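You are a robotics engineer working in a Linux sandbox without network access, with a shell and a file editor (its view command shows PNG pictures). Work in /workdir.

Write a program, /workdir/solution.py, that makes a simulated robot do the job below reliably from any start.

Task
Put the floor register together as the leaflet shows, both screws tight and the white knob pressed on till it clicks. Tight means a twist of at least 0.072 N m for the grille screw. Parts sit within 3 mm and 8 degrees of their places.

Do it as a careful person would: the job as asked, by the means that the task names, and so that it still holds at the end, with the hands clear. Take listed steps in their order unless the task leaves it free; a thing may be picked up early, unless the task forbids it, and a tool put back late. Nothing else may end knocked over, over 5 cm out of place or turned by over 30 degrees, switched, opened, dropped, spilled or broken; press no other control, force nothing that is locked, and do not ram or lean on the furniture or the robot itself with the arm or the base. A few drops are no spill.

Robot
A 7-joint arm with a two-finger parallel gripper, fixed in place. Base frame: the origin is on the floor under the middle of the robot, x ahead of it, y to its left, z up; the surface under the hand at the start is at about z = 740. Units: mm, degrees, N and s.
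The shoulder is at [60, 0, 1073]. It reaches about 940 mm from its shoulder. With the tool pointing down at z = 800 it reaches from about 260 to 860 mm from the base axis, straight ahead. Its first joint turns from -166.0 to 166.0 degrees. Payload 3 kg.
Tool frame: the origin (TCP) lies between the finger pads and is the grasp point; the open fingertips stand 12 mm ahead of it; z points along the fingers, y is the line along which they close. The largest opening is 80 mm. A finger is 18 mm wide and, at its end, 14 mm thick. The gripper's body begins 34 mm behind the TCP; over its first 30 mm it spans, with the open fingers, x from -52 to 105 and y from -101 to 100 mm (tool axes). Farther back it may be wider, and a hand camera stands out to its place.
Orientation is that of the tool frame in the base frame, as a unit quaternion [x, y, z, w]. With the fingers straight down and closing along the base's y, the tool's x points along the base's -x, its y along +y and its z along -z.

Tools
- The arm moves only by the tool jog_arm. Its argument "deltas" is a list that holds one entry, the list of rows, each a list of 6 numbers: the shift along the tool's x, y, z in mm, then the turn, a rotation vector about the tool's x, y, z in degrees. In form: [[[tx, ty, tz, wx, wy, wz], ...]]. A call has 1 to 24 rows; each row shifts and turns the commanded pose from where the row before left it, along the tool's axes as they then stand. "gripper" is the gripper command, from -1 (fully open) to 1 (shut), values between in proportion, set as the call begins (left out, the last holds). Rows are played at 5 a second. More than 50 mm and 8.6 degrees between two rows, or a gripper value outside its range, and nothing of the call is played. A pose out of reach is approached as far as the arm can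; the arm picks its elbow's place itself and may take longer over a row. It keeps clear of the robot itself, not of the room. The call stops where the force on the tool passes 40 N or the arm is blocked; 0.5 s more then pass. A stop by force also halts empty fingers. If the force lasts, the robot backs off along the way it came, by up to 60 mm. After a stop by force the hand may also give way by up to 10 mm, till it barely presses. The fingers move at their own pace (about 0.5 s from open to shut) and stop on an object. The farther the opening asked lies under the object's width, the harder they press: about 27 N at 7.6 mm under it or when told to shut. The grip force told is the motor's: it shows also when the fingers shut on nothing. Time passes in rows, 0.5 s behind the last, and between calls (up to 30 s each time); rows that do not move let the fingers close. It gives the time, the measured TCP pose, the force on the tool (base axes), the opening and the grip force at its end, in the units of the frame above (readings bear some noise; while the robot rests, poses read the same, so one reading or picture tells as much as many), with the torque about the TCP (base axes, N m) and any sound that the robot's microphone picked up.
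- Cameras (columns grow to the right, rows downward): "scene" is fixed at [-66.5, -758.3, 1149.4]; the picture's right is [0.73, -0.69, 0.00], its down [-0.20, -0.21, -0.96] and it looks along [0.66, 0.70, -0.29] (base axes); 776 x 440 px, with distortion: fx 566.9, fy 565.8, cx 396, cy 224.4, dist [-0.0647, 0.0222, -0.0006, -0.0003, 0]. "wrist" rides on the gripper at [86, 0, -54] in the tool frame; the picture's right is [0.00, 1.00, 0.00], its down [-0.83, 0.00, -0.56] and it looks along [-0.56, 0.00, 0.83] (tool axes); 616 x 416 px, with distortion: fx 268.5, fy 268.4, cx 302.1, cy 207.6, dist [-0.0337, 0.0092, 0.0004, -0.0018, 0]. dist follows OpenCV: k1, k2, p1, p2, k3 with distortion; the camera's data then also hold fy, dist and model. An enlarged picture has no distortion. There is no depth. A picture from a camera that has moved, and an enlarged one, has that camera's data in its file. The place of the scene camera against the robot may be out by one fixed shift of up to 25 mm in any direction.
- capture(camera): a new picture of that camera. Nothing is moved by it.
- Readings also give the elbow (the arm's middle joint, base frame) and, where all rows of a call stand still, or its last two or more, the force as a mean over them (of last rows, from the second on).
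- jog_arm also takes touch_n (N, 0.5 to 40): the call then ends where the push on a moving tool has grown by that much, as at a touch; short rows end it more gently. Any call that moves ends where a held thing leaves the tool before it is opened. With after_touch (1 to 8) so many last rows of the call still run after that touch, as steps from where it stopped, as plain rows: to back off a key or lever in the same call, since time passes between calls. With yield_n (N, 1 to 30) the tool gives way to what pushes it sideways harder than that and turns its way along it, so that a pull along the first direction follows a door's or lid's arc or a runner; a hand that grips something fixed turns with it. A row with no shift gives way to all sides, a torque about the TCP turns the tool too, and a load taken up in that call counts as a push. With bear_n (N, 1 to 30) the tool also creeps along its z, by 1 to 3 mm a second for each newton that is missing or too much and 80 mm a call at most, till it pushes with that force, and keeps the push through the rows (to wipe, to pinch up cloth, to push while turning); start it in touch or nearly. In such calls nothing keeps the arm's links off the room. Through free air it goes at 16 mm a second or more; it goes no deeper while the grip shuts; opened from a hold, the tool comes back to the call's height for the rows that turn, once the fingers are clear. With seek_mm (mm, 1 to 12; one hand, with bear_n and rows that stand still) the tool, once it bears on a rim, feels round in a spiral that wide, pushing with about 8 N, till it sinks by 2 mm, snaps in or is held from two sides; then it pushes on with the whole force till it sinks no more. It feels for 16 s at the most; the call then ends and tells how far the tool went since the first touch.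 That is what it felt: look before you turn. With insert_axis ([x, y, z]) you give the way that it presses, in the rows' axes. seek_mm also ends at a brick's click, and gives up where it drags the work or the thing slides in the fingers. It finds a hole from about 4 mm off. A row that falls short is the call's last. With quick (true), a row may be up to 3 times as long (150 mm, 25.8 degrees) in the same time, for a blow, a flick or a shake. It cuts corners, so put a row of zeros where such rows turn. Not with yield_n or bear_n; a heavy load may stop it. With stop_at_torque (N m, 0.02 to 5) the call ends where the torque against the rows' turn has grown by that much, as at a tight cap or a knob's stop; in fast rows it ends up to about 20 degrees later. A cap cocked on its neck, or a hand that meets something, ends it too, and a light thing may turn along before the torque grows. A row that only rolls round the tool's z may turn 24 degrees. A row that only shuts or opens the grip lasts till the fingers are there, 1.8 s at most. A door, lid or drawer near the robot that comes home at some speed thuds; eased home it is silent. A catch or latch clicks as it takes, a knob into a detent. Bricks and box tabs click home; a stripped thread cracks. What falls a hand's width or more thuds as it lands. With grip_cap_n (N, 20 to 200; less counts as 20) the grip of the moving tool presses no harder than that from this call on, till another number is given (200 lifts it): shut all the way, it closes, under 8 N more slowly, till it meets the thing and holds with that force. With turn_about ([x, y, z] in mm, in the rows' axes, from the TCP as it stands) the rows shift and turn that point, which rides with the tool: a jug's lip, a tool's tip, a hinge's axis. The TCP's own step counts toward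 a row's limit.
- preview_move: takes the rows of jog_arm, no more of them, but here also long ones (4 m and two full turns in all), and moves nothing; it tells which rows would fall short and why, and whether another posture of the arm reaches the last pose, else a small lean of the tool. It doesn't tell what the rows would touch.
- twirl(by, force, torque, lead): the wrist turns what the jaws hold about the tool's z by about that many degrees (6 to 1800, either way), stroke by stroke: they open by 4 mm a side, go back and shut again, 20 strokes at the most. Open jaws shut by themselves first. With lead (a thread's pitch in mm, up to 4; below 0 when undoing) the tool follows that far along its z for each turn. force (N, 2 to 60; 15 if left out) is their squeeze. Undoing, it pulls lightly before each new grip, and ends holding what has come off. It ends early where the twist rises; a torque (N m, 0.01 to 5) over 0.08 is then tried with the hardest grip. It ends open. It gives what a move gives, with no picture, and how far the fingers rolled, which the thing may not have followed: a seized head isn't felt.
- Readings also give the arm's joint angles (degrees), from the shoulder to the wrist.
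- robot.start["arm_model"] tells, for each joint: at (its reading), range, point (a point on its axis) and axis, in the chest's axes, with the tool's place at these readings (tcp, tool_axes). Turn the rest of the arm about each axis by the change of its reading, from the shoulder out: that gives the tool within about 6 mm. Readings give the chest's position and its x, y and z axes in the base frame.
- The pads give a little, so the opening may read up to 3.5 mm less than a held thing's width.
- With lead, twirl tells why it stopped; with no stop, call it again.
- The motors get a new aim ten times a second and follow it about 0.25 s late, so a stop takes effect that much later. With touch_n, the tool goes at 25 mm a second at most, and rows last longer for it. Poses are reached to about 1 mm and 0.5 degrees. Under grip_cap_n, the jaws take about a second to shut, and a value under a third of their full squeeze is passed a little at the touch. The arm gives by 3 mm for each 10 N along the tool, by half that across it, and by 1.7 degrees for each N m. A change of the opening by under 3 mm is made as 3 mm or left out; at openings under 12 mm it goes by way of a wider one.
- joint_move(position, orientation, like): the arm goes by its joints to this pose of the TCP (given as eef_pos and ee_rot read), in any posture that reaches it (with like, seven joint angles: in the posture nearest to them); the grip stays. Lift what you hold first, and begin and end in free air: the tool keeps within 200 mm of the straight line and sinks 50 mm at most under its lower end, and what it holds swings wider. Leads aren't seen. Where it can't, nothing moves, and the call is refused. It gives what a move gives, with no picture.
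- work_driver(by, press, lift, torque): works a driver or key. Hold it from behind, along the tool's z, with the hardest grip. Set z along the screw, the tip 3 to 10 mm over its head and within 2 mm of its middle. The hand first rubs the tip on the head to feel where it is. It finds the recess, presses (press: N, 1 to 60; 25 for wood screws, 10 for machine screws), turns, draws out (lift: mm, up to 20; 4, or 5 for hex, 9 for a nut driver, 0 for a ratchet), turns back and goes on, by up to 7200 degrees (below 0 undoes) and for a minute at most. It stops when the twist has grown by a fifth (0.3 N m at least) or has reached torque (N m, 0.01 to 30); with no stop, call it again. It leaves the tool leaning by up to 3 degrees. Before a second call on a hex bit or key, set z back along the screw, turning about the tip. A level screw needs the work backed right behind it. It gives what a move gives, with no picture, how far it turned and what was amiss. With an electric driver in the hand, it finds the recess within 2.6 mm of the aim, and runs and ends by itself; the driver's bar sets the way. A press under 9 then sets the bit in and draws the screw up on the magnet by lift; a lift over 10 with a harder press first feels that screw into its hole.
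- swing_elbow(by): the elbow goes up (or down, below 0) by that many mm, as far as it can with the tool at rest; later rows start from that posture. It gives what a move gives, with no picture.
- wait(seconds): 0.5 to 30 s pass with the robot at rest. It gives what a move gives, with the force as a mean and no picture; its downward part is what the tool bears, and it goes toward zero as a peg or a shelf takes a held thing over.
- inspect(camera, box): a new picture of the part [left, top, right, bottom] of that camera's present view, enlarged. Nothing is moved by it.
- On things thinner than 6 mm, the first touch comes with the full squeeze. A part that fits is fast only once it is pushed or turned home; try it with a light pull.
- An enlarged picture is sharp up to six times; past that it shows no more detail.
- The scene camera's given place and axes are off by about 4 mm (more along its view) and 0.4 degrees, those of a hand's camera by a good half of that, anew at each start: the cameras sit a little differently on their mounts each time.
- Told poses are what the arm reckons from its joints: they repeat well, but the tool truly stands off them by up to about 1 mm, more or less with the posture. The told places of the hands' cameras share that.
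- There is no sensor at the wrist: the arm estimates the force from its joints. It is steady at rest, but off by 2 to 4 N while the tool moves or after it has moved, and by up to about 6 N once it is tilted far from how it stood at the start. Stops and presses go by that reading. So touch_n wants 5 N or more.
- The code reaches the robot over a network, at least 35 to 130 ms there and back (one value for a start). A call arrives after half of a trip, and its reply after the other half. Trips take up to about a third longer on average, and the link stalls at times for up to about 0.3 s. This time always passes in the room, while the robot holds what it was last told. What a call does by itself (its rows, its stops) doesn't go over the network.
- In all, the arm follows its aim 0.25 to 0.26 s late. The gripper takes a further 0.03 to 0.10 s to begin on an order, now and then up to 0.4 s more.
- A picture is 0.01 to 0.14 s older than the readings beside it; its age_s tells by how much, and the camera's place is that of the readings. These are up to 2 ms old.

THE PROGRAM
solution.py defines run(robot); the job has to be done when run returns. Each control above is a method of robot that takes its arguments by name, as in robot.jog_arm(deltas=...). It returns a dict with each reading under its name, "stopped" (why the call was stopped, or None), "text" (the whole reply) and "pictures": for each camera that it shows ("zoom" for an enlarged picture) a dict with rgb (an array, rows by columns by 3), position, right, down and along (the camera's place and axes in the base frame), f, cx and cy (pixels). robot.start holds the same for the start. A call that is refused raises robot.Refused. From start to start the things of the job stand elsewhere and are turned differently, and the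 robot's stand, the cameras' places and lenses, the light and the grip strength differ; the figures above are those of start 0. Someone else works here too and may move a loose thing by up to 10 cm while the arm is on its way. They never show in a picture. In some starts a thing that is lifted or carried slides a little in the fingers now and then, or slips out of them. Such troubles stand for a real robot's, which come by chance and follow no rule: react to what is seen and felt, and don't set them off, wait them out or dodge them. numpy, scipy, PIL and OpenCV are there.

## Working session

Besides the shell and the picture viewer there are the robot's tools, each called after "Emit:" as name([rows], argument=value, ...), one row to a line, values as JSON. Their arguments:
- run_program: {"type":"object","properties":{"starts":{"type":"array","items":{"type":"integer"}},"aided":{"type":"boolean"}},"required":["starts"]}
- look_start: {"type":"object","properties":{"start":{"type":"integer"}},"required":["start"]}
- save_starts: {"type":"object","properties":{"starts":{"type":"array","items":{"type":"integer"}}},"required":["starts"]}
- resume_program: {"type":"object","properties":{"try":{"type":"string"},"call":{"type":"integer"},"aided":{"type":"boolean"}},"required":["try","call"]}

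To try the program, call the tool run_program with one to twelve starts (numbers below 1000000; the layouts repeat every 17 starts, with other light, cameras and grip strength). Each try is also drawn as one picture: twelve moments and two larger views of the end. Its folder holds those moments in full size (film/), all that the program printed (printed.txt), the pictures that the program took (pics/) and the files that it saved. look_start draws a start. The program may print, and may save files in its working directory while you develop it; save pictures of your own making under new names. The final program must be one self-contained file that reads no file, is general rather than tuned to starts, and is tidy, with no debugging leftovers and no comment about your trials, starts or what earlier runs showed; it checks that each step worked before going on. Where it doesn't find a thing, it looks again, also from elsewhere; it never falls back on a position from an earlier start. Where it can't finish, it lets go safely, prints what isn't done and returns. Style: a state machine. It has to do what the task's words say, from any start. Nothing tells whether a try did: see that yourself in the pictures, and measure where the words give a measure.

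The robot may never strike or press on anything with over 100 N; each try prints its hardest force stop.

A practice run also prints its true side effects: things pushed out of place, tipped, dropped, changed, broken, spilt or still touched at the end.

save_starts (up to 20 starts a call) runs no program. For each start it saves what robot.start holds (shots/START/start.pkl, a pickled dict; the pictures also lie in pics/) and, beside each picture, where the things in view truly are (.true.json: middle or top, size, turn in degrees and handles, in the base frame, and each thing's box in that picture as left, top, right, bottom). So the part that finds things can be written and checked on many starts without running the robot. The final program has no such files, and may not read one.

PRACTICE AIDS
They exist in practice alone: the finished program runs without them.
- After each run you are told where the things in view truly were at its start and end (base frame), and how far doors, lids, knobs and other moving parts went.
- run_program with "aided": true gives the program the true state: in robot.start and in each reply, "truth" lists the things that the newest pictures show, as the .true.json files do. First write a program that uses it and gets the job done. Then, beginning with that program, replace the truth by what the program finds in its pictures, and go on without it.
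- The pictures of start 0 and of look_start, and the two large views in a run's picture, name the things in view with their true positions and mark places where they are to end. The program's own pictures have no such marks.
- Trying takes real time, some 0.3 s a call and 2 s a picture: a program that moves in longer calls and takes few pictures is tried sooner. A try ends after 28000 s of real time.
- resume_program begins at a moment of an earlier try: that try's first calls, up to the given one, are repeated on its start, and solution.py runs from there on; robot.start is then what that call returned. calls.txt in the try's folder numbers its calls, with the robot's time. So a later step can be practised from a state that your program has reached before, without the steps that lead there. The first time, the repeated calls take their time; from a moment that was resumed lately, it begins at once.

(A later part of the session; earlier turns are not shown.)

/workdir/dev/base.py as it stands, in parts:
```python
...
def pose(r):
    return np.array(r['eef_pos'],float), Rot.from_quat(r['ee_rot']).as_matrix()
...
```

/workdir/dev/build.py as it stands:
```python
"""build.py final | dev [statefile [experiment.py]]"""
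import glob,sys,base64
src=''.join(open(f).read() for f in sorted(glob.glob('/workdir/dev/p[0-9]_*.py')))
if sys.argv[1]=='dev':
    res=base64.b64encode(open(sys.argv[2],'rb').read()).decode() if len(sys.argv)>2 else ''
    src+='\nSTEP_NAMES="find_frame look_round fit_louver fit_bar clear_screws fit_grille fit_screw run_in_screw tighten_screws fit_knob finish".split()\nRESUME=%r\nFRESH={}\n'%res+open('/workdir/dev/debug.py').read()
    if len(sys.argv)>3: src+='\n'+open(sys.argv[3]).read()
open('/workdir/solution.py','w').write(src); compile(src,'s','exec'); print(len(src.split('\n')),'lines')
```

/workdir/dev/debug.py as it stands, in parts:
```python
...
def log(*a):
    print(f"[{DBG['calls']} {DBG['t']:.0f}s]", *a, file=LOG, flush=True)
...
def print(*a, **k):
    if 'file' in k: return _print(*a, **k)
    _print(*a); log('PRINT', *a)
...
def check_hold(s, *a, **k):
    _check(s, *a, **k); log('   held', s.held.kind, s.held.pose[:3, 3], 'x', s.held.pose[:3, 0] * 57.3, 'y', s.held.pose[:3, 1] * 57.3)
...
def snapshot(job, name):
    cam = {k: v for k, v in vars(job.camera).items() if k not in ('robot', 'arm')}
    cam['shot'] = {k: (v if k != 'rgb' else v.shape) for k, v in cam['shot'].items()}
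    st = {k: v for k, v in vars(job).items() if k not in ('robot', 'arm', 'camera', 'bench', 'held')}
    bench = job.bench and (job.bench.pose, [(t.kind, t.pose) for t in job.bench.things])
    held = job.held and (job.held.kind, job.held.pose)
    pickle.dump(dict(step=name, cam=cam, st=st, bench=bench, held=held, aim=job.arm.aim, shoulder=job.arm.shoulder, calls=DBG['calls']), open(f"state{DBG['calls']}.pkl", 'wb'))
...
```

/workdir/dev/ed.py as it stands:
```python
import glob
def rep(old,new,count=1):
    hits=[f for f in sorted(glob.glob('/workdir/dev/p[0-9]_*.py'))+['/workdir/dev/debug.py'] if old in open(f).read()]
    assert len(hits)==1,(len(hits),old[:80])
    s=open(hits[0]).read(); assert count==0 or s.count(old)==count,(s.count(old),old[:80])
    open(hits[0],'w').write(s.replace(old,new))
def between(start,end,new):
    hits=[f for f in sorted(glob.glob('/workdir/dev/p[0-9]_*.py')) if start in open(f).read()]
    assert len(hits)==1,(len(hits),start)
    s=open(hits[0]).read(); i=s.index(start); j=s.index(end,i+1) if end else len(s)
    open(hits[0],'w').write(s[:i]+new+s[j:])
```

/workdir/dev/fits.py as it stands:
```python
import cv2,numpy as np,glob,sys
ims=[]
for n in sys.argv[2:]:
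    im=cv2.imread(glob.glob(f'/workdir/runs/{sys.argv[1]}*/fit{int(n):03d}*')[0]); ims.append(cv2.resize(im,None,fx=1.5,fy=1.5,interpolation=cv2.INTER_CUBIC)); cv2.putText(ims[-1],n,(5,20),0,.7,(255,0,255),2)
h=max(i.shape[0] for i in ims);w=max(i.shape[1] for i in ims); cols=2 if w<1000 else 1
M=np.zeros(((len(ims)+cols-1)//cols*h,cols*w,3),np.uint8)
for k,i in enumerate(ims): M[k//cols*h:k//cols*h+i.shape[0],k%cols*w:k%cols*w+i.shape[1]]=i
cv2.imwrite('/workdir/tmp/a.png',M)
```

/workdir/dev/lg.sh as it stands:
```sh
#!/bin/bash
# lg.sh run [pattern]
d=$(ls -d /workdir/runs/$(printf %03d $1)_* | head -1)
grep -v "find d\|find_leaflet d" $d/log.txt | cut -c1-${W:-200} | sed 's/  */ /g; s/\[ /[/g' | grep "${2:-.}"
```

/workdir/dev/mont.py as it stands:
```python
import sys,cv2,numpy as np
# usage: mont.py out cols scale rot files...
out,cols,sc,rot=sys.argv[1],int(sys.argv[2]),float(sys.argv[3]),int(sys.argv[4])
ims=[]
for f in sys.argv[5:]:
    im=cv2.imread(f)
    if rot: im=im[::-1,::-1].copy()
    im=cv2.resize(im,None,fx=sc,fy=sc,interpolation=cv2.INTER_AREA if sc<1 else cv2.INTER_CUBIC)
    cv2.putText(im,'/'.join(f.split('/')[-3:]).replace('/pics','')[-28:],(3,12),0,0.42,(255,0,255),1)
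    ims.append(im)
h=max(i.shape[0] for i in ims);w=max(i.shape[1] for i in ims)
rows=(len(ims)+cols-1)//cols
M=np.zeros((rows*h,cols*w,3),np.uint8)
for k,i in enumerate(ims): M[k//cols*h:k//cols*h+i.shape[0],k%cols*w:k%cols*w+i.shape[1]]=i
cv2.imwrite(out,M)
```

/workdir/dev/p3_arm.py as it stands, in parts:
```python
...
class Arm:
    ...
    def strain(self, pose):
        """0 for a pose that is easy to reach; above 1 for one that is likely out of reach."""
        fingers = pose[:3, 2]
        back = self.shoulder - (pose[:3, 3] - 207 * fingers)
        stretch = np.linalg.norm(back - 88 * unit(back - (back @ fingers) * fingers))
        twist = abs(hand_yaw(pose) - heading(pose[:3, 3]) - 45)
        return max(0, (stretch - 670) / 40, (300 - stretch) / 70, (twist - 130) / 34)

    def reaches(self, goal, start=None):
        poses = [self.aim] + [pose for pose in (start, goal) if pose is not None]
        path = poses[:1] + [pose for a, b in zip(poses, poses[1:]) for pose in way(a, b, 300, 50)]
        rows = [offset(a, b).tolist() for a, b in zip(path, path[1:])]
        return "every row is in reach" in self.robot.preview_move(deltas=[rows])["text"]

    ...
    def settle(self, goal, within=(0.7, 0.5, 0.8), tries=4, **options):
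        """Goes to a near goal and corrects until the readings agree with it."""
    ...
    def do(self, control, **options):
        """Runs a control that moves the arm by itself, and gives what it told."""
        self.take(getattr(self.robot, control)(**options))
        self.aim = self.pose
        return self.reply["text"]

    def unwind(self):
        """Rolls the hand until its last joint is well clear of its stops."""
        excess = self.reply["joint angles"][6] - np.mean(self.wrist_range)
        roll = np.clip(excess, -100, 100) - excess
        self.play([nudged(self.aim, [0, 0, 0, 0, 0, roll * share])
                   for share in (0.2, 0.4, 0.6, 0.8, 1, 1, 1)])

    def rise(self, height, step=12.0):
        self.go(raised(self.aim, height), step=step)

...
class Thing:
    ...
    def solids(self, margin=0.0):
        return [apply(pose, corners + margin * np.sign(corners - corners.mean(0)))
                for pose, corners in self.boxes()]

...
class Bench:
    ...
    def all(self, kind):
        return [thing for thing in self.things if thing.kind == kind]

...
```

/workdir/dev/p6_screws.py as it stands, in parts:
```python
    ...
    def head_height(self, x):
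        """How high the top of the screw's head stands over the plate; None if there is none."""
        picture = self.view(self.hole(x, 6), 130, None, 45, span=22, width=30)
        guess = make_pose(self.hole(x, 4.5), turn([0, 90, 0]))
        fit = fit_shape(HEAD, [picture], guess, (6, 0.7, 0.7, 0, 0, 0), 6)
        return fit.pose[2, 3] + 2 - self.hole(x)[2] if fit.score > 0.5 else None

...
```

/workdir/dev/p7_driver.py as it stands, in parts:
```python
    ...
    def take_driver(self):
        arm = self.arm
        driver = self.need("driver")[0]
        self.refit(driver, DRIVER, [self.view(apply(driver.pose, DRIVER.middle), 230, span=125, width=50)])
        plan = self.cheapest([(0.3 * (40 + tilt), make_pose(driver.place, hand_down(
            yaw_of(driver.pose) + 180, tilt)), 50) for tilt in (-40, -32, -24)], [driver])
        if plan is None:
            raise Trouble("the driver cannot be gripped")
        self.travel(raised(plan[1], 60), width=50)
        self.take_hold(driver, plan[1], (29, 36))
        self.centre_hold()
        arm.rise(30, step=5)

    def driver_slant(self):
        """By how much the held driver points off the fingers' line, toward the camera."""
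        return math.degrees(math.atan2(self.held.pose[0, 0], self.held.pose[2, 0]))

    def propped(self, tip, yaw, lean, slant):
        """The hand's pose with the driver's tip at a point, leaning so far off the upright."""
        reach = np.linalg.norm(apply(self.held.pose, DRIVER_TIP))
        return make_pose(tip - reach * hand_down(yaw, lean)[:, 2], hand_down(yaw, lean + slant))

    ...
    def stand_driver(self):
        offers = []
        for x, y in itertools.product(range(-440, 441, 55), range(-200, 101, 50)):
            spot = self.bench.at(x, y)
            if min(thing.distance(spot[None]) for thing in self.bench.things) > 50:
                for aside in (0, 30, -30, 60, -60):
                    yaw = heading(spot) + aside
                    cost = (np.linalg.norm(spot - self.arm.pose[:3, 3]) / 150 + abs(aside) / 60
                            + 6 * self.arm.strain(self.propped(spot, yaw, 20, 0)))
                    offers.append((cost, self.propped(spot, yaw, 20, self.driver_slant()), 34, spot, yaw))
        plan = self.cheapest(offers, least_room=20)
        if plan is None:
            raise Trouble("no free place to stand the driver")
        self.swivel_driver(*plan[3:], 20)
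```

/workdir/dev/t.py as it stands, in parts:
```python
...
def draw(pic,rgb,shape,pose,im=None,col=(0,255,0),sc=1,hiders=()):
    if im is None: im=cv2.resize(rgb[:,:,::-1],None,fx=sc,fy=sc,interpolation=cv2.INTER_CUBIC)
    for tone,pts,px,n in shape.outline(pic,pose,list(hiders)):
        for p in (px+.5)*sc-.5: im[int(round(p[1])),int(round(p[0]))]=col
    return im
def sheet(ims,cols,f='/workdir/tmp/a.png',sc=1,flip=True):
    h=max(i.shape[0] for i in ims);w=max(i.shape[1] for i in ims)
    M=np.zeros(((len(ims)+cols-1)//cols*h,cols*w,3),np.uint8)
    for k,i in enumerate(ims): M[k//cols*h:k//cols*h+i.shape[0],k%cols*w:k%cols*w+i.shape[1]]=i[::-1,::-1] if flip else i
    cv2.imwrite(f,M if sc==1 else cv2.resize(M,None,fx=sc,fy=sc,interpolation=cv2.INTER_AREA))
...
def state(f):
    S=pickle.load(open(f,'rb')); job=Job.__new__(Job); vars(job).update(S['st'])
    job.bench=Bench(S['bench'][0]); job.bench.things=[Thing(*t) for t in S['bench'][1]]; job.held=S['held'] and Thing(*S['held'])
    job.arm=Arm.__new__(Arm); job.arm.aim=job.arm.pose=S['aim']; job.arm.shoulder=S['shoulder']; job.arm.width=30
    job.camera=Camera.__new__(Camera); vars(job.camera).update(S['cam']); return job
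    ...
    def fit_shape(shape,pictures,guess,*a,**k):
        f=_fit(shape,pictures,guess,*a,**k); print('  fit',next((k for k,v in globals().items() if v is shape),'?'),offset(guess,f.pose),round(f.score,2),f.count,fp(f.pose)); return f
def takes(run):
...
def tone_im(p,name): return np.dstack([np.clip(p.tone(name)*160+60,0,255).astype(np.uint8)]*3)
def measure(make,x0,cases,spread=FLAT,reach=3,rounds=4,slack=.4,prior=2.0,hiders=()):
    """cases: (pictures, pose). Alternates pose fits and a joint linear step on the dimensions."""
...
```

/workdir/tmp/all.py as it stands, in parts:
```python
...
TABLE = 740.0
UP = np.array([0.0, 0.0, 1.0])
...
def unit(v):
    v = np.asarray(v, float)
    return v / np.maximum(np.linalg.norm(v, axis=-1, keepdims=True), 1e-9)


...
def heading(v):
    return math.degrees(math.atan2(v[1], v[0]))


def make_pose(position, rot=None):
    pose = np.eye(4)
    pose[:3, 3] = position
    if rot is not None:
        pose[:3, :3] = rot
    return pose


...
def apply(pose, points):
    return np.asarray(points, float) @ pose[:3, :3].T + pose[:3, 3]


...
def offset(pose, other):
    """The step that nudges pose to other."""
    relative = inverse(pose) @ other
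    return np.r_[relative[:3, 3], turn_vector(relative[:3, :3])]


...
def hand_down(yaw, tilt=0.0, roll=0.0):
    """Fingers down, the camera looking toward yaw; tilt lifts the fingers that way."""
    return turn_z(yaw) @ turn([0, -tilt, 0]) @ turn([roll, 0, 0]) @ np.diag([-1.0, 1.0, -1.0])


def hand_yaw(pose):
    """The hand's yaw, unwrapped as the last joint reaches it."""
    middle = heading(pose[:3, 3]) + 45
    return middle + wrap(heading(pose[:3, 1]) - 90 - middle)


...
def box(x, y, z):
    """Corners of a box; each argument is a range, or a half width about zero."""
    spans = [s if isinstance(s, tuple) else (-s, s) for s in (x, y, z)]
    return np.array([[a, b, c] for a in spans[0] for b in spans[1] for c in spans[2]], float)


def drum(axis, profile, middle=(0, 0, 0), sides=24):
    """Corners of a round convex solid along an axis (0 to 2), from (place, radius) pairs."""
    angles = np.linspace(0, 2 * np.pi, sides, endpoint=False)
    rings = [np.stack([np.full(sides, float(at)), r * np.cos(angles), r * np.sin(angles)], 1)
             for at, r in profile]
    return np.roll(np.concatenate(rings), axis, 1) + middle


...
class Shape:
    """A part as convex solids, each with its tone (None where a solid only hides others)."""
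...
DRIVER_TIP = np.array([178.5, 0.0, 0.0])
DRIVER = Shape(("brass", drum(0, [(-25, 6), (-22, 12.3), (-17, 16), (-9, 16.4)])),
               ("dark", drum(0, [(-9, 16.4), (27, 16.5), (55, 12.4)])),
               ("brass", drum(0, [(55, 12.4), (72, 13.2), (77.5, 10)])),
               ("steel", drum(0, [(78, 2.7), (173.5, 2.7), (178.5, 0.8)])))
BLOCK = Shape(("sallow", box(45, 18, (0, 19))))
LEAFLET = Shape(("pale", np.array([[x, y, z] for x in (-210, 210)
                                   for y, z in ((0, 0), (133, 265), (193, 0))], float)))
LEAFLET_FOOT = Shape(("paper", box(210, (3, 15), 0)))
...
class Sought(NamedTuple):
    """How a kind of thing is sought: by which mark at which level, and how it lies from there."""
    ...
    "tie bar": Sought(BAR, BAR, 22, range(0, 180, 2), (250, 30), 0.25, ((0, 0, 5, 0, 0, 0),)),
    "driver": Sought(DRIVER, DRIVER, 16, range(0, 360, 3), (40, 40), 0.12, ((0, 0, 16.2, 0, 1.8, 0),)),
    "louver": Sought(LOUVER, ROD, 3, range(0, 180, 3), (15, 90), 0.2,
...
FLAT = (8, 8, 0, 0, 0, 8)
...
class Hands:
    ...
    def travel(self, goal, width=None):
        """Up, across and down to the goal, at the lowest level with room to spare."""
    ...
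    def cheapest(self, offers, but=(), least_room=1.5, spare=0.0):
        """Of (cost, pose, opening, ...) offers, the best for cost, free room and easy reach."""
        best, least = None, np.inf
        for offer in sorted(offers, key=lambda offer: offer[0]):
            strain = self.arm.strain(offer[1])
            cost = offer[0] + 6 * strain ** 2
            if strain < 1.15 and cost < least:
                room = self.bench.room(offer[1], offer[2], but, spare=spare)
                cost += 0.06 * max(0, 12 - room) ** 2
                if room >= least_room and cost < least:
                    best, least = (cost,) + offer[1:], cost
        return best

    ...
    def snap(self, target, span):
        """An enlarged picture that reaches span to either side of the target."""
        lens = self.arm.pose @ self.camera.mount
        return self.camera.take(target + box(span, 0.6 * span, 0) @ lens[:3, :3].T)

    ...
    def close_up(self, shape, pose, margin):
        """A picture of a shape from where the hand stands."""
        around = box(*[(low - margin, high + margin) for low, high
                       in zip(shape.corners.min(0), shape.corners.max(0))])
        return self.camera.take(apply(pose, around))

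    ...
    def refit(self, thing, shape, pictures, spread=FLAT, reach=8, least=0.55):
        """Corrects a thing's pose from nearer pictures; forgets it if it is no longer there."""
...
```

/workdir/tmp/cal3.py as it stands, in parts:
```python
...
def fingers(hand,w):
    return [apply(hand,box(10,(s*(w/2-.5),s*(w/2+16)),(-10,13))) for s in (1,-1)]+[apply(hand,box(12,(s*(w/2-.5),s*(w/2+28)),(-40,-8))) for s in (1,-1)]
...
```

View /workdir/tmp/a.png

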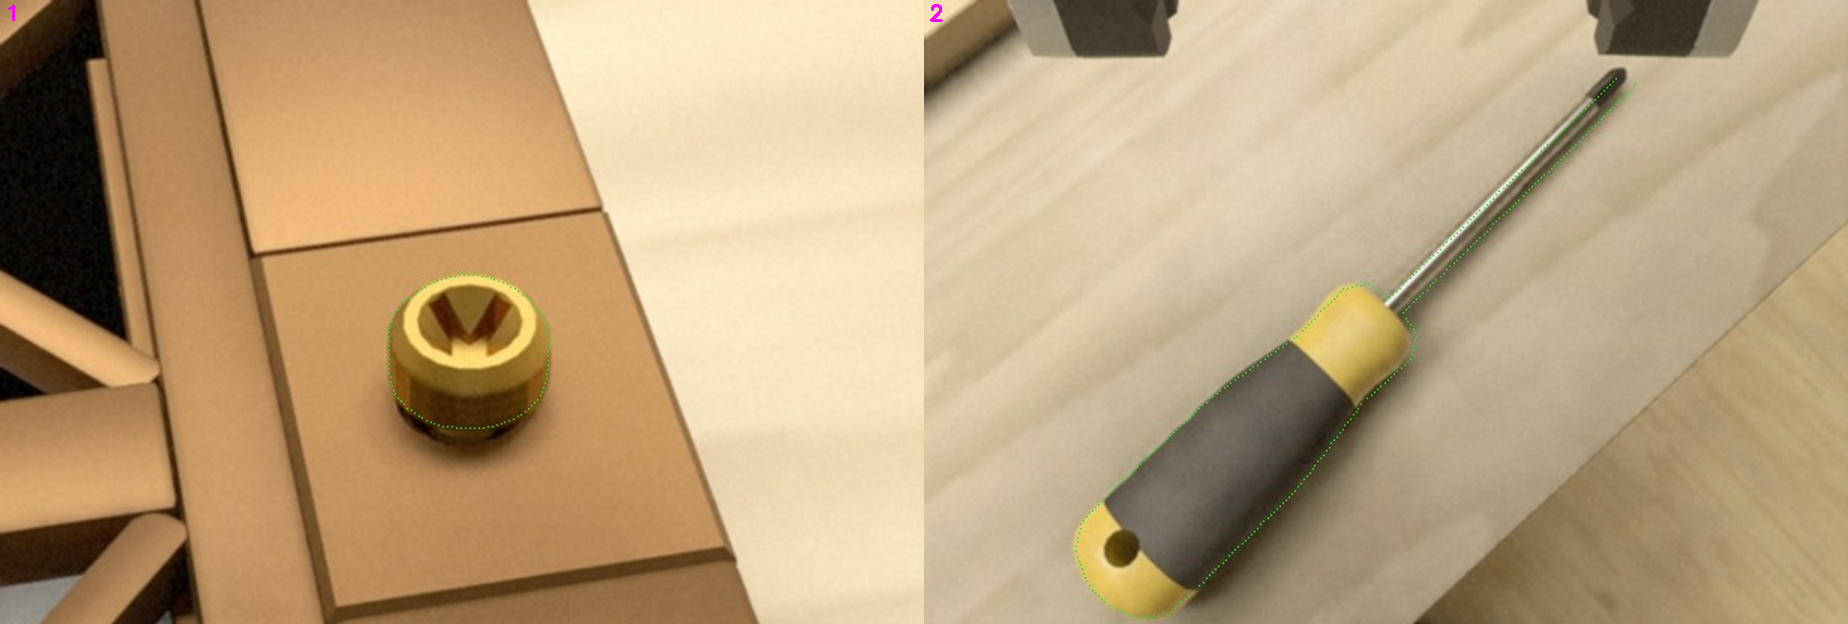

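```bash
cd /workdir && cat > tmp/e.py <<'E'
exec(open('/workdir/dev/ed.py').read())
rep('''               ("steel", drum(0, [(78, 2.7), (173.5, 2.7), (178.5, 0.8)])))
''','''               ("steel", drum(0, [(78, 2.7), (173.5, 2.7), (178.5, 0.8)])))
HANDLE = Shape(*DRIVER.solids[:3], (None, DRIVER.solids[3][1]))
BIT = Shape(("dark", drum(0, [(165, 2.8), (173.5, 2.8), (178.5, 0.8)])), (None, box((78, 165), 3, 3)))
''')
rep('self.refit(driver, DRIVER, [self.view','self.refit(driver, HANDLE, [self.view')
E
python3 tmp/e.py; cat > tmp/e.py <<'E'
exec(open('/workdir/dev/t.py').read())
p=takes(27)[1]; job=state('runs/026_start1/state338.pkl'); d=job.bench.all('driver')[0]
f=fit_shape(HANDLE,[p],d.pose,FLAT,8); print(offset(d.pose,f.pose),f.score,f.count)
f2=fit_shape(HANDLE,[p],d.pose,FLAT,8,slack=.8); print(offset(d.pose,f2.pose),f2.score,f2.count)
sheet([draw(p,p.rgb,HANDLE,f.pose,sc=1),tone_im(p,'dark'),tone_im(p,'brass')],3,sc=1)
E
python3 tmp/e.py
```

```text
[ 0.78  0.81  0.   -0.    0.   -1.26] 0.47368421052631576 209
[ 0.67  0.89  0.    0.   -0.   -1.25] 0.5673076923076923 208
```

View /workdir/tmp/a.png

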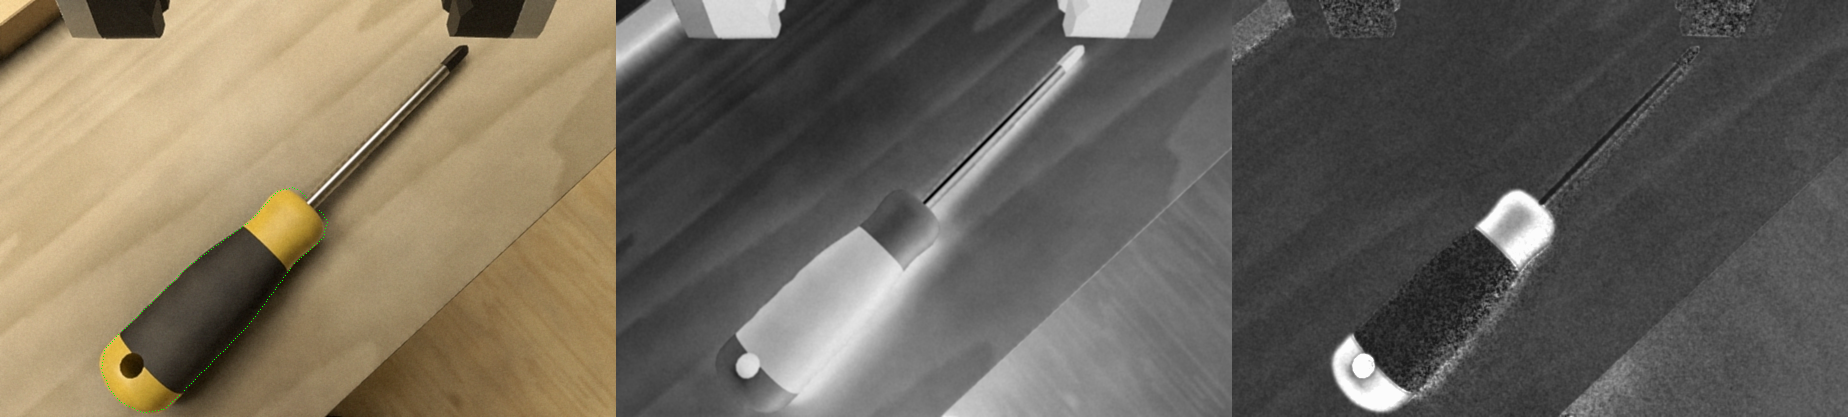

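```bash
cd /workdir && cat > tmp/e.py <<'E'
exec(open('/workdir/dev/t.py').read())
p=takes(27)[1]; job=state('runs/026_start1/state338.pkl'); d=job.bench.all('driver')[0]
def make(a,b,c,e,f,g,h,i,j):
    return Shape(("brass", drum(0, [(-25, a), (-22, b), (-17, c), (e, 16.2)])),("brass", drum(0, [(f, g), (71, h), (i, j)])))
x,poses=measure(make,[6,12.3,16,-9,55,12.4,13.2,77.5,10],[([p],d.pose)],slack=.6)
f=fit_shape(make(*x),[p],d.pose,FLAT,8); print(offset(d.pose,f.pose),f.score,f.count)
sheet([draw(p,p.rgb,make(*x),f.pose,sc=2)],1,sc=1)
E
python3 tmp/e.py
```

```text
0 [ 5.42 12.05 15.78 -9.61 54.34 12.09 13.   76.86  9.99] [0.51]
1 [ 4.95 12.06 15.89 -9.98 53.83 11.73 12.85 76.37  9.99] [0.64]
2 [  5.06  12.16  15.92 -10.    53.6   11.64  12.8   76.14   9.96] [0.78]
3 [ 5.09 12.19 15.94 -9.96 53.55 11.61 12.78 76.07  9.97] [0.79]
[ 0.39  0.97  0.    0.    0.   -0.88] 0.673202614379085 153
```

View /workdir/tmp/a.png

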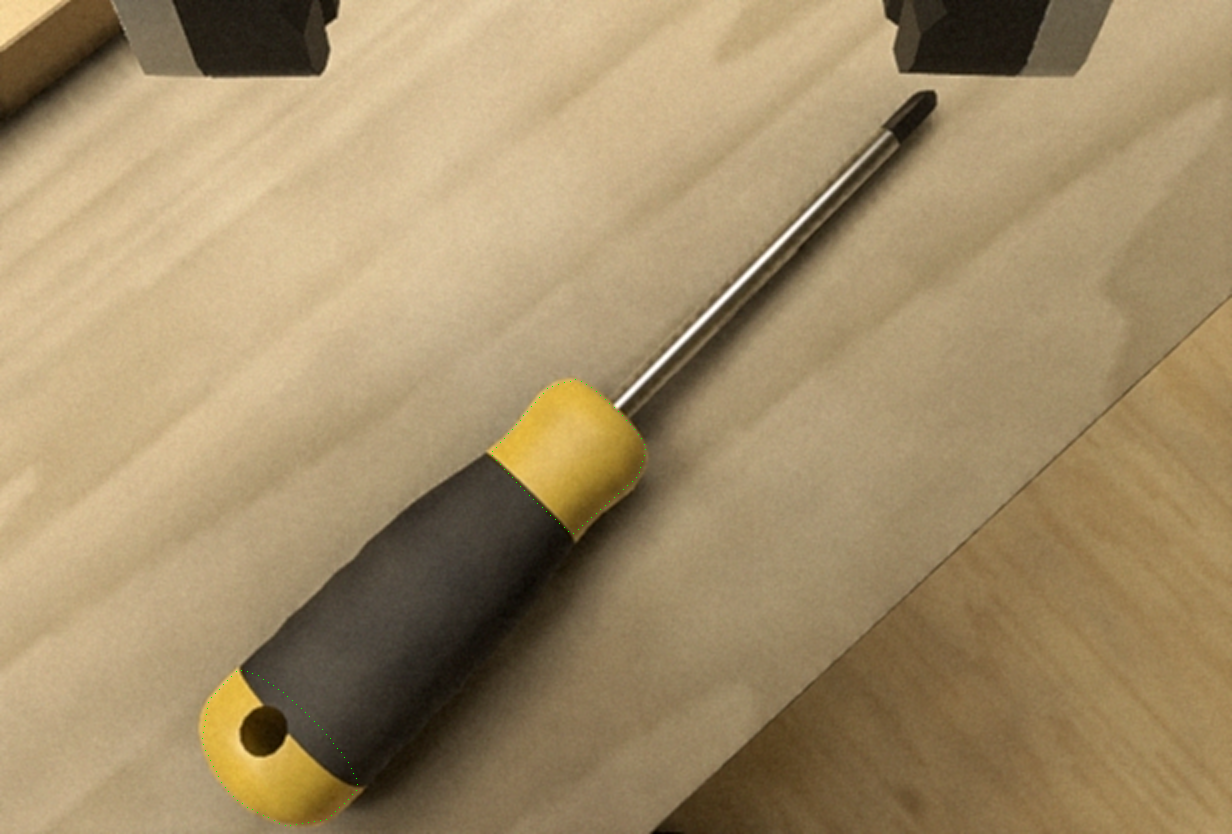

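```bash
cd /workdir && cat > tmp/e.py <<'E'
exec(open('/workdir/dev/ed.py').read())
between('DRIVER = Shape(','BLOCK =','''DRIVER = Shape(("brass", drum(0, [(-25, 5.1), (-22, 12.2), (-17, 16), (-10, 16.2)])),
               ("dark", drum(0, [(-10, 16.2), (27, 16.5), (53.5, 11.6)])),
               ("brass", drum(0, [(53.5, 11.6), (71, 12.8), (76, 10)])),
               ("steel", drum(0, [(76, 2.7), (173.5, 2.7), (178.5, 0.8)])))
DRIVER_CAPS = Shape(DRIVER.solids[0], DRIVER.solids[2],
                    sharp=lambda points: np.abs(points[:, 0] - 22) > 32.5)
BIT = Shape(("dark", drum(0, [(165, 2.8), (173.5, 2.8), (178.5, 0.8)])), (None, box((78, 165), 3, 3)))
''')
rep('self.refit(driver, HANDLE, [self.view','self.refit(driver, DRIVER_CAPS, [self.view')
rep('''    "driver": Sought(DRIVER, DRIVER,''','''    "driver": Sought(DRIVER_CAPS, DRIVER,''')
E
python3 tmp/e.py; cat > tmp/x1.py <<'E'
def experiment(job):
    arm=job.arm; arm.aim=arm.pose; 
    log(arm.do('twirl',by=1080,force=15))
    arm.rise(30); arm.unwind(); log('j',arm.reply['joint angles'])
    log('height', job.head_height(job.loose_holes[-1])); snapshot(job,'x')
    job.take_driver(); log('held', job.held.pose, job.driver_slant()); snapshot(job,'x')
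    job.stand_driver(); log('held', job.held.pose, job.driver_slant(), arm.reply['joint angles'])
    p=job.close_up(DRIVER, arm.pose@job.held.pose, 10)
    job.check_hold(DRIVER_CAPS,p,(3,0.5,3,0,5,1),12,0.0)
    p=job.snap(apply(arm.pose@job.held.pose,DRIVER_TIP-[15,0,0]),40)
    job.check_hold(BIT,p,(0.1,0.1,0.1,0,2,1),8,0.0)
    snapshot(job,'x')
E
python3 dev/build.py dev runs/026_start1/state338.pkl tmp/x1.py
```

```text
1706 lines
```

Emit:
resume_program(try="026_start1", call=346)

```text
start 1: the program ran to its end; ended at 754 s after 18 calls; force stops 0; side effects: fr driver is still touched; picture: runs/028_start1/film.png
truly, at the start (base frame, mm): louver middle [400.0, 294.0, 750.0], turned -92.0 degrees; louver middle [406.0, 361.0, 750.0], turned -91.0 degrees; louver middle [402.0, 431.0, 750.0], turned -89.0 degrees; louver middle [390.0, 535.0, 750.0], turned -15.0 degrees; louver middle [563.0, 535.0, 750.0], turned -54.0 degrees; louver middle [639.0, 315.0, 750.0], turned -173.0 degrees; louver middle [524.0, 323.0, 750.0], turned 179.0 degrees; tie bar middle [565.0, -329.0, 772.0], turned -91.0 degrees; floor grille middle [354.0, 72.0, 745.0], turned -88.0 degrees; grille screw middle [464.0, -22.0, 743.0], turned -169.0 degrees; grille screw middle [616.0, -395.0, 743.0], turned -72.0 degrees; slide knob middle [724.0, -288.0, 749.0], turned 21.0 degrees; register frame middle [545.0, 50.0, 768.0], turned -90.0 degrees
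truly, at the end (base frame, mm): floor grille middle [544.0, 51.0, 795.0], turned 90.0 degrees; slide knob middle [724.0, -288.0, 749.0], turned 21.0 degrees; cross screwdriver middle [417.0, -366.0, 876.0], turned -42.0 degrees; screw block middle [490.0, -240.0, 749.0], turned -90.0 degrees; slotted block middle [565.0, -329.0, 749.0], turned -91.0 degrees
ecent call last):
  File "solution.py", line 1680, in run
    if 'experiment' in globals(): experiment(job)
                                  ~~~~~~~~~~^^^^^
  File "solution.py", line 1700, in experiment
    job.stand_driver(); log('held', job.held.pose, job.driver_slant(), arm.reply['joint angles'])
    ~~~~~~~~~~~~~~~~^^
  File "solution.py", line 1541, in stand_driver
    self.swivel_driver(*plan[3:], 20)
    ~~~~~~~~~~~~~~~~~~^^^^^^^^^^^^^^^
  File "solution.py", line 1520, in swivel_driver
    self.travel(raised(start, 25))
    ~~~~~~~~~~~^^^^^^^^^^^^^^^^^^^
  File "solution.py", line 854, in travel
    arm.go(*best, goal, step=40 if self.held is None else 28, **options)
    ~~~~~~^^^^^^^^^^^^^^^^^^^^^^^^^^^^^^^^^^^^^^^^^^^^^^^^^^^^^^^^^^^^^^
  File "solution.py", line 607, in go
    raise Trouble("the arm did not reach its pose")
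<run_path>.Trouble: the arm did not reach its pose

calls 356 pics 2 sim 754s real 205s cpu 1s
```

```bash
cd /workdir && W=700 dev/lg.sh 28 | head -40
```

```text
[339 714s] twirl {'by': 1080, 'force': 15} -> None [544.7 -112.1 814. ] F [0. -2.6 0.4] w 15.5 ... mean force: [-0.02, -2.68, 0.35] | torque: [0.0, -0.01, -0.03] | finger_force: 0.1 | joint angles: [1.8, 20.4, -13.3, 137.1, 11.7, 23.6, 20.1] | fingers rolled: 780.0 | strokes: 7
[339 714s] time_s: 714.2
eef_pos: [544.7, -112.1, 814.0]
ee_rot: [0.354, 0.935, 0.0, -0.001]
ft_force: [0.0, -2.6, 0.4]
mean force: [-0.02, -2.68, 0.35]
torque: [0.0, -0.01, -0.03]
grip_width: 15.5
finger_force: 0.1
joint angles: [1.8, 20.4, -13.3, 137.1, 11.7, 23.6, 20.1]
elbow: [245.9, -13.0, 1341.2]
chest position: [0.0, 0.1, 1073.0]
chest axes: [[1.0, 0.0, 0.0], [0.0, 1.0, 0.0], [0.0, 0.0, 1.0]]
fingers rolled: 780.0
strokes: 7
[341 718s] j [3.1, 15.8, -15.1, 137.8, 9.0, 27.4, 22.0]
[344 722s] fit#1 HEAD head_height d [2.32 -1. -0.89 0. 0. 0. ] score 0.89 n 114 at [543.87 -112.06 803.18] 0.0
[344 722s] height 4.177883588147438
[347 726s] fit#2 DRIVER_CAPS refit d [0.12 1.15 0. 0. 0. -0.87] score 0.86 n 97 at [322.64 -213.18 756.17] -85.3
[351 738s] feel [-0. -0. -57.] False h 19.0 aim [0.14 0.47 -0.1 ] F [-1.0, -2.9, 0.5]
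[352 739s] settle 1 miss [-0.02 0.18 0.29 0.09 0.03 -0.03] aim [-0.02 0.18 0.29] j [-10. 20. -19. 156. -121. 32. -2.]
[353 740s] grip 0 -> 32.8 31.8
[354 742s] held [[0.74 0. 0.67 -0.01]
 [-0. -1. 0. 0. ]
 [0.67 -0. -0.74 0.29]
 [0. 0. 0. 1. ]] 48.15669390486663
[356 754s] Traceback (most recent call last):
 File "solution.py", line 1680, in run
 if 'experiment' in globals(): experiment(job)
 ~~~~~~~~~~^^^^^
 File "solution.py", line 1700, in experiment
 job.stand_driver(); log('held', job.held.pose, job.driver_slant(), arm.reply['joint angles'])
 ~~~~~~~~~~~~~~~~^^
 File "solution.py", line 1541, in stand_driver
 self.swivel_driver(*plan[3:], 20)
 ~~~~~~~~~~~~~~~~~~^^^^^^^^^^^^^^^
 File "solution.py", line 1520, in swivel_driver
 self.travel(raised(start, 25))
 ~~~~~~~~~~~^^^^^^^^^^^^^^^^^^^
 File "solution.py", line 854, in travel
```

View /workdir/runs/028_start1/film.png

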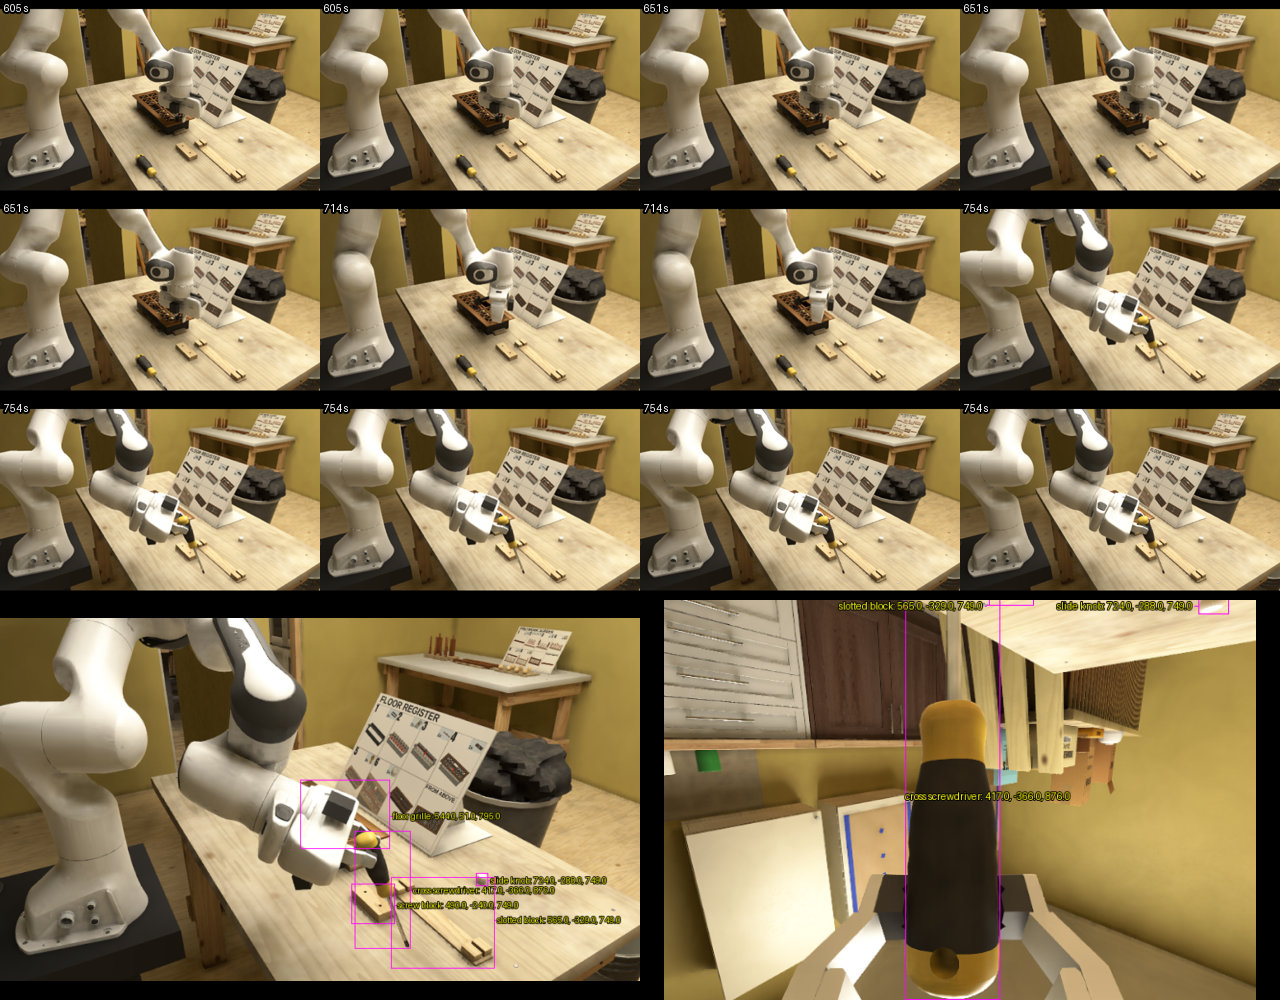

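```bash
cd /workdir && cat > tmp/e.py <<'E'
exec(open('/workdir/dev/ed.py').read())
between('''        fingers = pose[:3, 2]
        back =''','''    def reaches(''','''        fingers = pose[:3, 2]
        back = self.shoulder - (pose[:3, 3] - 207 * fingers)
        back -= 88 * unit(back - (back @ fingers) * fingers)
        stretch = np.linalg.norm(back)
        twist = abs(hand_yaw(pose) - heading(pose[:3, 3]) - 45)
        slope = math.acos(min(1, (stretch ** 2 + 48200) / (786 * stretch))) + math.asin(back[2] / stretch)
        bend = math.degrees(slope + math.atan2(-fingers[:2] @ unit(back[:2]), -fingers[2]))
        return max(0, (stretch - 670) / 40, (300 - stretch) / 70, (twist - 130) / 34, (bend - 98) / 25)

''')
rep('''                if room >= least_room and cost < least:
''','''                if room >= least_room and cost < least:
''')
E
python3 tmp/e.py; cat > tmp/e.py <<'E'
exec(open('/workdir/dev/t.py').read())
job=state('runs/028_start1/state354.pkl'); arm=job.arm
for R in range(450,900,50):
    spot=np.array([R,0,TABLE]); print(R,[round(arm.strain(job.propped(spot,a,20,48)),2) for a in (0,30,60,90,120)], [round(arm.strain(job.propped(spot,a,20,0)),2) for a in (0,30,60,90,120)])
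E
python3 tmp/e.py; ls runs/028_start1/*.pkl; tail -5 runs/028_start1/calls.txt
```

```text
450 [np.float64(1.86), np.float64(2.02), np.float64(0.49), 0, 0] [np.float64(1.78), np.float64(1.45), np.float64(0.62), 0, 0]
500 [np.float64(1.14), 1.6, 0, 0, 0] [np.float64(1.07), np.float64(0.75), 0, 0, 0]
550 [2.6, 1.54, 0, 0, 0] [np.float64(0.35), np.float64(0.05), 0, 0, 0]
600 [2.3, 1.43, 0, 0, 0] [0, 0, 0, 0, 0]
650 [2.03, 1.29, 0, 0, np.float64(0.46)] [0, 0, 0, 0, 0]
700 [1.78, 1.13, 0, 0, np.float64(1.63)] [0, 0, 0, 0, 0]
750 [1.54, 0.96, 0, 0, np.float64(2.81)] [0, 0, 0, 0, np.float64(0.26)]
800 [1.3, 0.77, 0, np.float64(0.81), np.float64(4.0)] [0, 0, 0, 0, np.float64(1.49)]
850 [1.05, 0.56, 0, np.float64(1.98), np.float64(5.19)] [0, 0, 0, np.float64(1.1), np.float64(2.72)]
runs/028_start1/state344.pkl
runs/028_start1/state354.pkl
runs/028_start1/takes.pkl
360 738.6 s jog_arm
361 740.0 s jog_arm
362 742.2 s jog_arm
363 747.7 s jog_arm
364 754.1 s jog_arm
```

```bash
cd /workdir && cat > tmp/e.py <<'E'
exec(open('/workdir/dev/ed.py').read())
rep('''for aside in (0, 30, -30, 60, -60):
                    yaw = heading(spot) + aside
                    cost = (np.linalg.norm(spot - self.arm.pose[:3, 3]) / 150 + abs(aside) / 60
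''','''for aside in (60, 90, 120, -60, -90):
                    yaw = heading(spot) + aside
                    cost = (np.linalg.norm(spot - self.arm.pose[:3, 3]) / 150 + abs(aside - 90) / 90
''')
E
python3 tmp/e.py; cat > tmp/x1.py <<'E'
def experiment(job):
    arm=job.arm
    job.stand_driver(); log('held', job.held.pose, job.driver_slant(), arm.reply['joint angles']); snapshot(job,'x')
    p=job.close_up(DRIVER, arm.pose@job.held.pose, 10)
    job.check_hold(DRIVER_CAPS,p,(3,0.5,3,0,5,1),12,0.0)
    p=job.snap(apply(arm.pose@job.held.pose,DRIVER_TIP-[15,0,0]),40)
    job.check_hold(BIT,p,(0.1,0.1,0.1,0,2,1),8,0.0)
    snapshot(job,'x')
E
python3 dev/build.py dev runs/028_start1/state354.pkl tmp/x1.py
```

```text
1705 lines
```

Emit:
resume_program(try="028_start1", call=362)

```text
start 1: the program ran to its end; ended at 763 s after 9 calls; force stops 0; side effects: fr driver is still touched; picture: runs/029_start1/film.png
truly, at the start (base frame, mm): louver middle [400.0, 294.0, 750.0], turned -92.0 degrees; louver middle [406.0, 361.0, 750.0], turned -91.0 degrees; louver middle [402.0, 431.0, 750.0], turned -89.0 degrees; louver middle [390.0, 535.0, 750.0], turned -15.0 degrees; louver middle [563.0, 535.0, 750.0], turned -54.0 degrees; louver middle [639.0, 315.0, 750.0], turned -173.0 degrees; louver middle [524.0, 323.0, 750.0], turned 179.0 degrees; tie bar middle [565.0, -329.0, 772.0], turned -91.0 degrees; floor grille middle [354.0, 72.0, 745.0], turned -88.0 degrees; grille screw middle [464.0, -22.0, 743.0], turned -169.0 degrees; grille screw middle [616.0, -395.0, 743.0], turned -72.0 degrees; slide knob middle [724.0, -288.0, 749.0], turned 21.0 degrees; register frame middle [545.0, 50.0, 768.0], turned -90.0 degrees
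truly, at the end (base frame, mm): floor grille middle [544.0, 51.0, 795.0], turned 90.0 degrees; grille screw middle [544.0, -113.0, 795.0], turned 54.0 degrees; slide knob middle [724.0, -288.0, 749.0], turned 21.0 degrees; cross screwdriver middle [322.0, -260.0, 848.0], turned 57.0 degrees; screw block middle [490.0, -240.0, 749.0], turned -90.0 degrees; slotted block middle [565.0, -329.0, 749.0], turned -91.0 degrees; register frame middle [545.0, 50.0, 768.0], turned -90.0 degrees
calls 363 pics 2 sim 763s real 25s cpu 1s
```

```bash
cd /workdir && W=300 dev/lg.sh 29 | head -40; python3 dev/fits.py 029 1 2
```

```text
[357 754s] jog_arm {'touch_n': 5} -> stopped in row 19: the force on the tool changed by as much as was asked; the commanded pose now lies on the row's line, as far along as the tool got [311.9 -275.4 907.8] F [0.4 1.4 -0.5] w 32.8 
[357 754s] feel [-0. -0. -40.] True h 167.8 aim [0. 0. 0.] F [0.4, 1.4, -0.5]
[359 760s] held [[-0. 0. 1. -0.23]
 [-0. -1. 0. 0. ]
 [1. -0. 0. 0.18]
 [0. 0. 0. 1. ]] -7.283705861304337e-15 [10.4, -27.1, -68.9, 155.8, -9.9, 42.9, -103.6]
[361 762s] fit#1 DRIVER_CAPS check_hold[0.63, 0.47, 0.48, 0.62] d [-0.8 0.05 2.12 -0. -2.9 0.44] score 0.63 n 81 at [310.65 -276.6 922.53] 55.6
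[361 762s] held driver [1.9 -0.05 -0.61] x [2.9 -0.44 57.22] y [-0.01 -57.3 -0.44]
[363 763s] fit#2 BIT check_hold[0.0, 0.0, 0.0, 0.85] d [-0. 0. -0. 0. 1.71 0.04] score 0.85 n 20 at [310.65 -276.6 922.53] 55.6
[363 763s] held driver [1.9 -0.05 -0.61] x [1.2 -0.49 57.29] y [-0.01 -57.3 -0.49]
```

View /workdir/tmp/a.png

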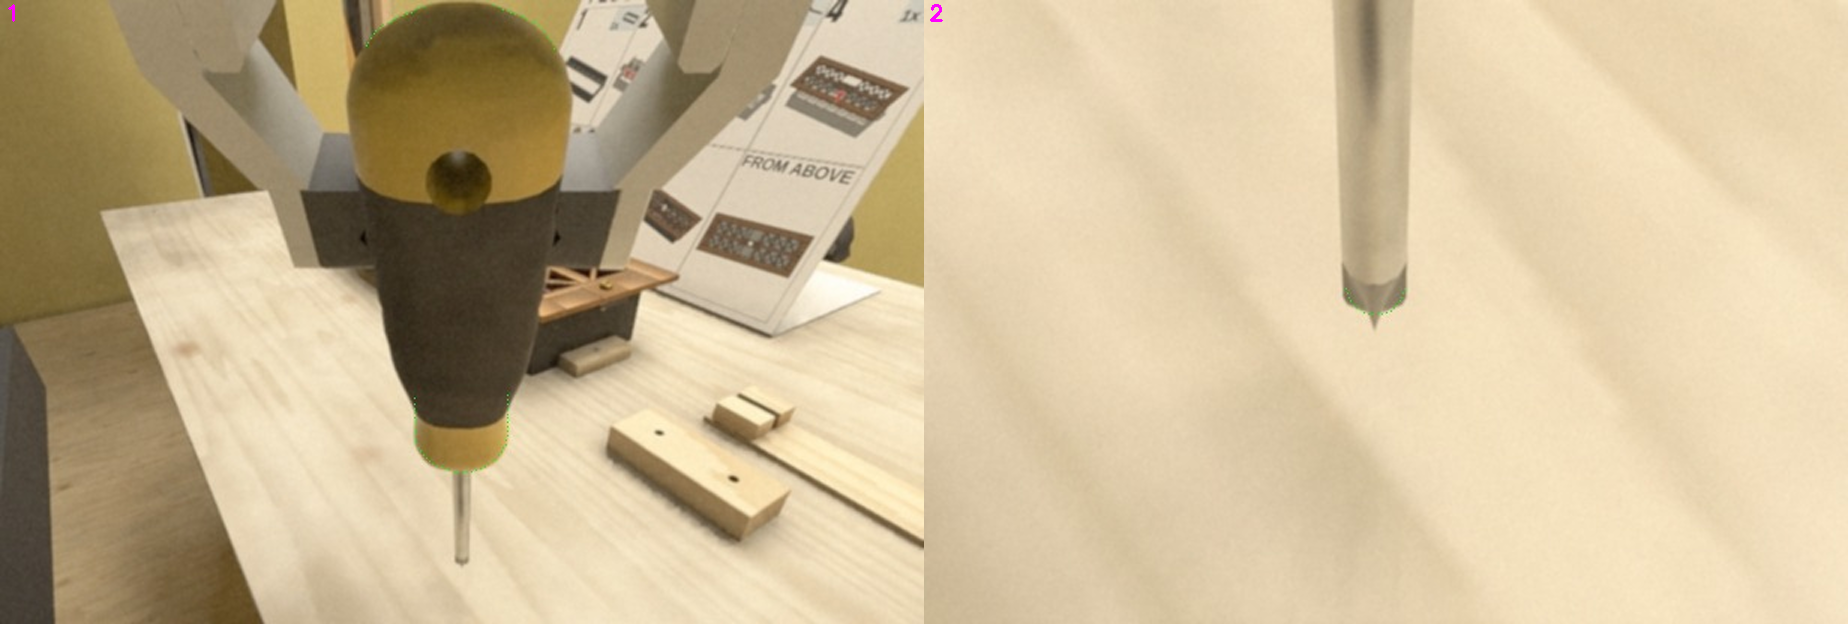

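```bash
cd /workdir && cat > tmp/x1.py <<'E'
def experiment(job):
    arm=job.arm; x=job.loose_holes[-1]
    top=np.array([543.8,-112.2,805.0])
    tip=apply(job.held.pose,DRIVER_TIP)+[0.9,0,0]; log('tip',tip)
    def hand(h):
        rot=hand_down(heading(top)+45); return make_pose(top+h*UP-rot@tip,rot)
    job.travel(hand(25)); arm.settle(hand(6))
    job.snap(top,20); snapshot(job,'x')
    log(arm.do('work_driver',by=90,press=10,lift=4,torque=0.15))
    job.snap(top,20)
    arm.rise(20)
    job.snap(top,20)
E
python3 dev/build.py dev runs/029_start1/state363.pkl tmp/x1.py; tail -2 runs/029_start1/calls.txt
```

```text
1709 lines
370 762.7 s wait
371 762.8 s inspect
```

Emit:
resume_program(try="029_start1", call=371)

```text
start 1: the program ran to its end; ended at 792 s after 10 calls; force stops 0; side effects: fr driver is still touched; picture: runs/030_start1/film.png
truly, at the start (base frame, mm): louver middle [400.0, 294.0, 750.0], turned -92.0 degrees; louver middle [406.0, 361.0, 750.0], turned -91.0 degrees; louver middle [402.0, 431.0, 750.0], turned -89.0 degrees; louver middle [390.0, 535.0, 750.0], turned -15.0 degrees; louver middle [563.0, 535.0, 750.0], turned -54.0 degrees; louver middle [639.0, 315.0, 750.0], turned -173.0 degrees; louver middle [524.0, 323.0, 750.0], turned 179.0 degrees; tie bar middle [565.0, -329.0, 772.0], turned -91.0 degrees; floor grille middle [354.0, 72.0, 745.0], turned -88.0 degrees; grille screw middle [464.0, -22.0, 743.0], turned -169.0 degrees; grille screw middle [616.0, -395.0, 743.0], turned -72.0 degrees; slide knob middle [724.0, -288.0, 749.0], turned 21.0 degrees; register frame middle [545.0, 50.0, 768.0], turned -90.0 degrees
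truly, at the end (base frame, mm): louver middle [545.0, 50.0, 762.0], turned -90.0 degrees; louver middle [544.0, 92.0, 762.0], turned -90.0 degrees; louver middle [544.0, 134.0, 762.0], turned -90.0 degrees; louver middle [545.0, -76.0, 762.0], turned -90.0 degrees; louver middle [544.0, 176.0, 762.0], turned -90.0 degrees; louver middle [545.0, 8.0, 762.0], turned -90.0 degrees; louver middle [545.0, -34.0, 762.0], turned -90.0 degrees; tie bar middle [544.0, 50.0, 786.0], turned -90.0 degrees; floor grille middle [544.0, 51.0, 795.0], turned 90.0 degrees; grille screw middle [464.0, -22.0, 743.0], turned -169.0 degrees; grille screw middle [544.0, -113.0, 795.0], turned 34.0 degrees; slide knob middle [724.0, -288.0, 749.0], turned 21.0 degrees; cross screwdriver middle [539.0, -106.0, 924.0], turned 105.0 degrees; register frame middle [545.0, 50.0, 768.0], turned -90.0 degrees; screw block middle [490.0, -240.0, 749.0], turned -90.0 degrees; slotted block middle [565.0, -329.0, 749.0], turned -91.0 degrees
calls 373 pics 3 sim 792s real 96s cpu 1s
```

```bash
cd /workdir && W=900 dev/lg.sh 30 | grep -v "^ *$" | head -8;  W=900 dev/lg.sh 30 | tail -6; ls runs/030_start1/pics; python3 dev/mont.py tmp/a.png 3 1 1 runs/030_start1/pics/*zoom*.png
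```

```text
[363 0s] tip [6.52 -1.57 177.84]
[365 768s] settle 1 miss [0.02 -0. -0.44 -0.36 0.01 0.12] aim [0.02 -0. -0.44] j [20. -2. -32. 134. -2. 48. -44.]
[368 789s] work_driver {'by': 90, 'press': 10, 'lift': 4, 'torque': 0.15} -> the twist has grown [542.7 -108.7 980.3] F [-1.9 -1.6 0.4] w 31.6 ... torque: [0.13, -0.22, -0.25] | finger_force: 27.6 | joint angles: [14.4, -3.3, -26.7, 137.3, -4.9, 43.4, 42.8] | turned: 20.0 | stopped: the twist has grown
[368 789s] time_s: 788.9
eef_pos: [542.7, -108.7, 980.3]
ee_rot: [0.435, 0.9, -0.011, 0.024]
ft_force: [-1.9, -1.6, 0.4]
torque: [0.13, -0.22, -0.25]
joint angles: [14.4, -3.3, -26.7, 137.3, -4.9, 43.4, 42.8]
elbow: [122.9, -22.1, 1392.9]
chest position: [0.0, 0.1, 1073.0]
chest axes: [[1.0, 0.0, 0.0], [0.0, 1.0, 0.0], [0.0, 0.0, 1.0]]
turned: 20.0
stopped: the twist has grown
425_zoom.json
425_zoom.png
429_zoom.json
429_zoom.png
433_zoom.json
433_zoom.png
436_zoom.json
436_zoom.png
```

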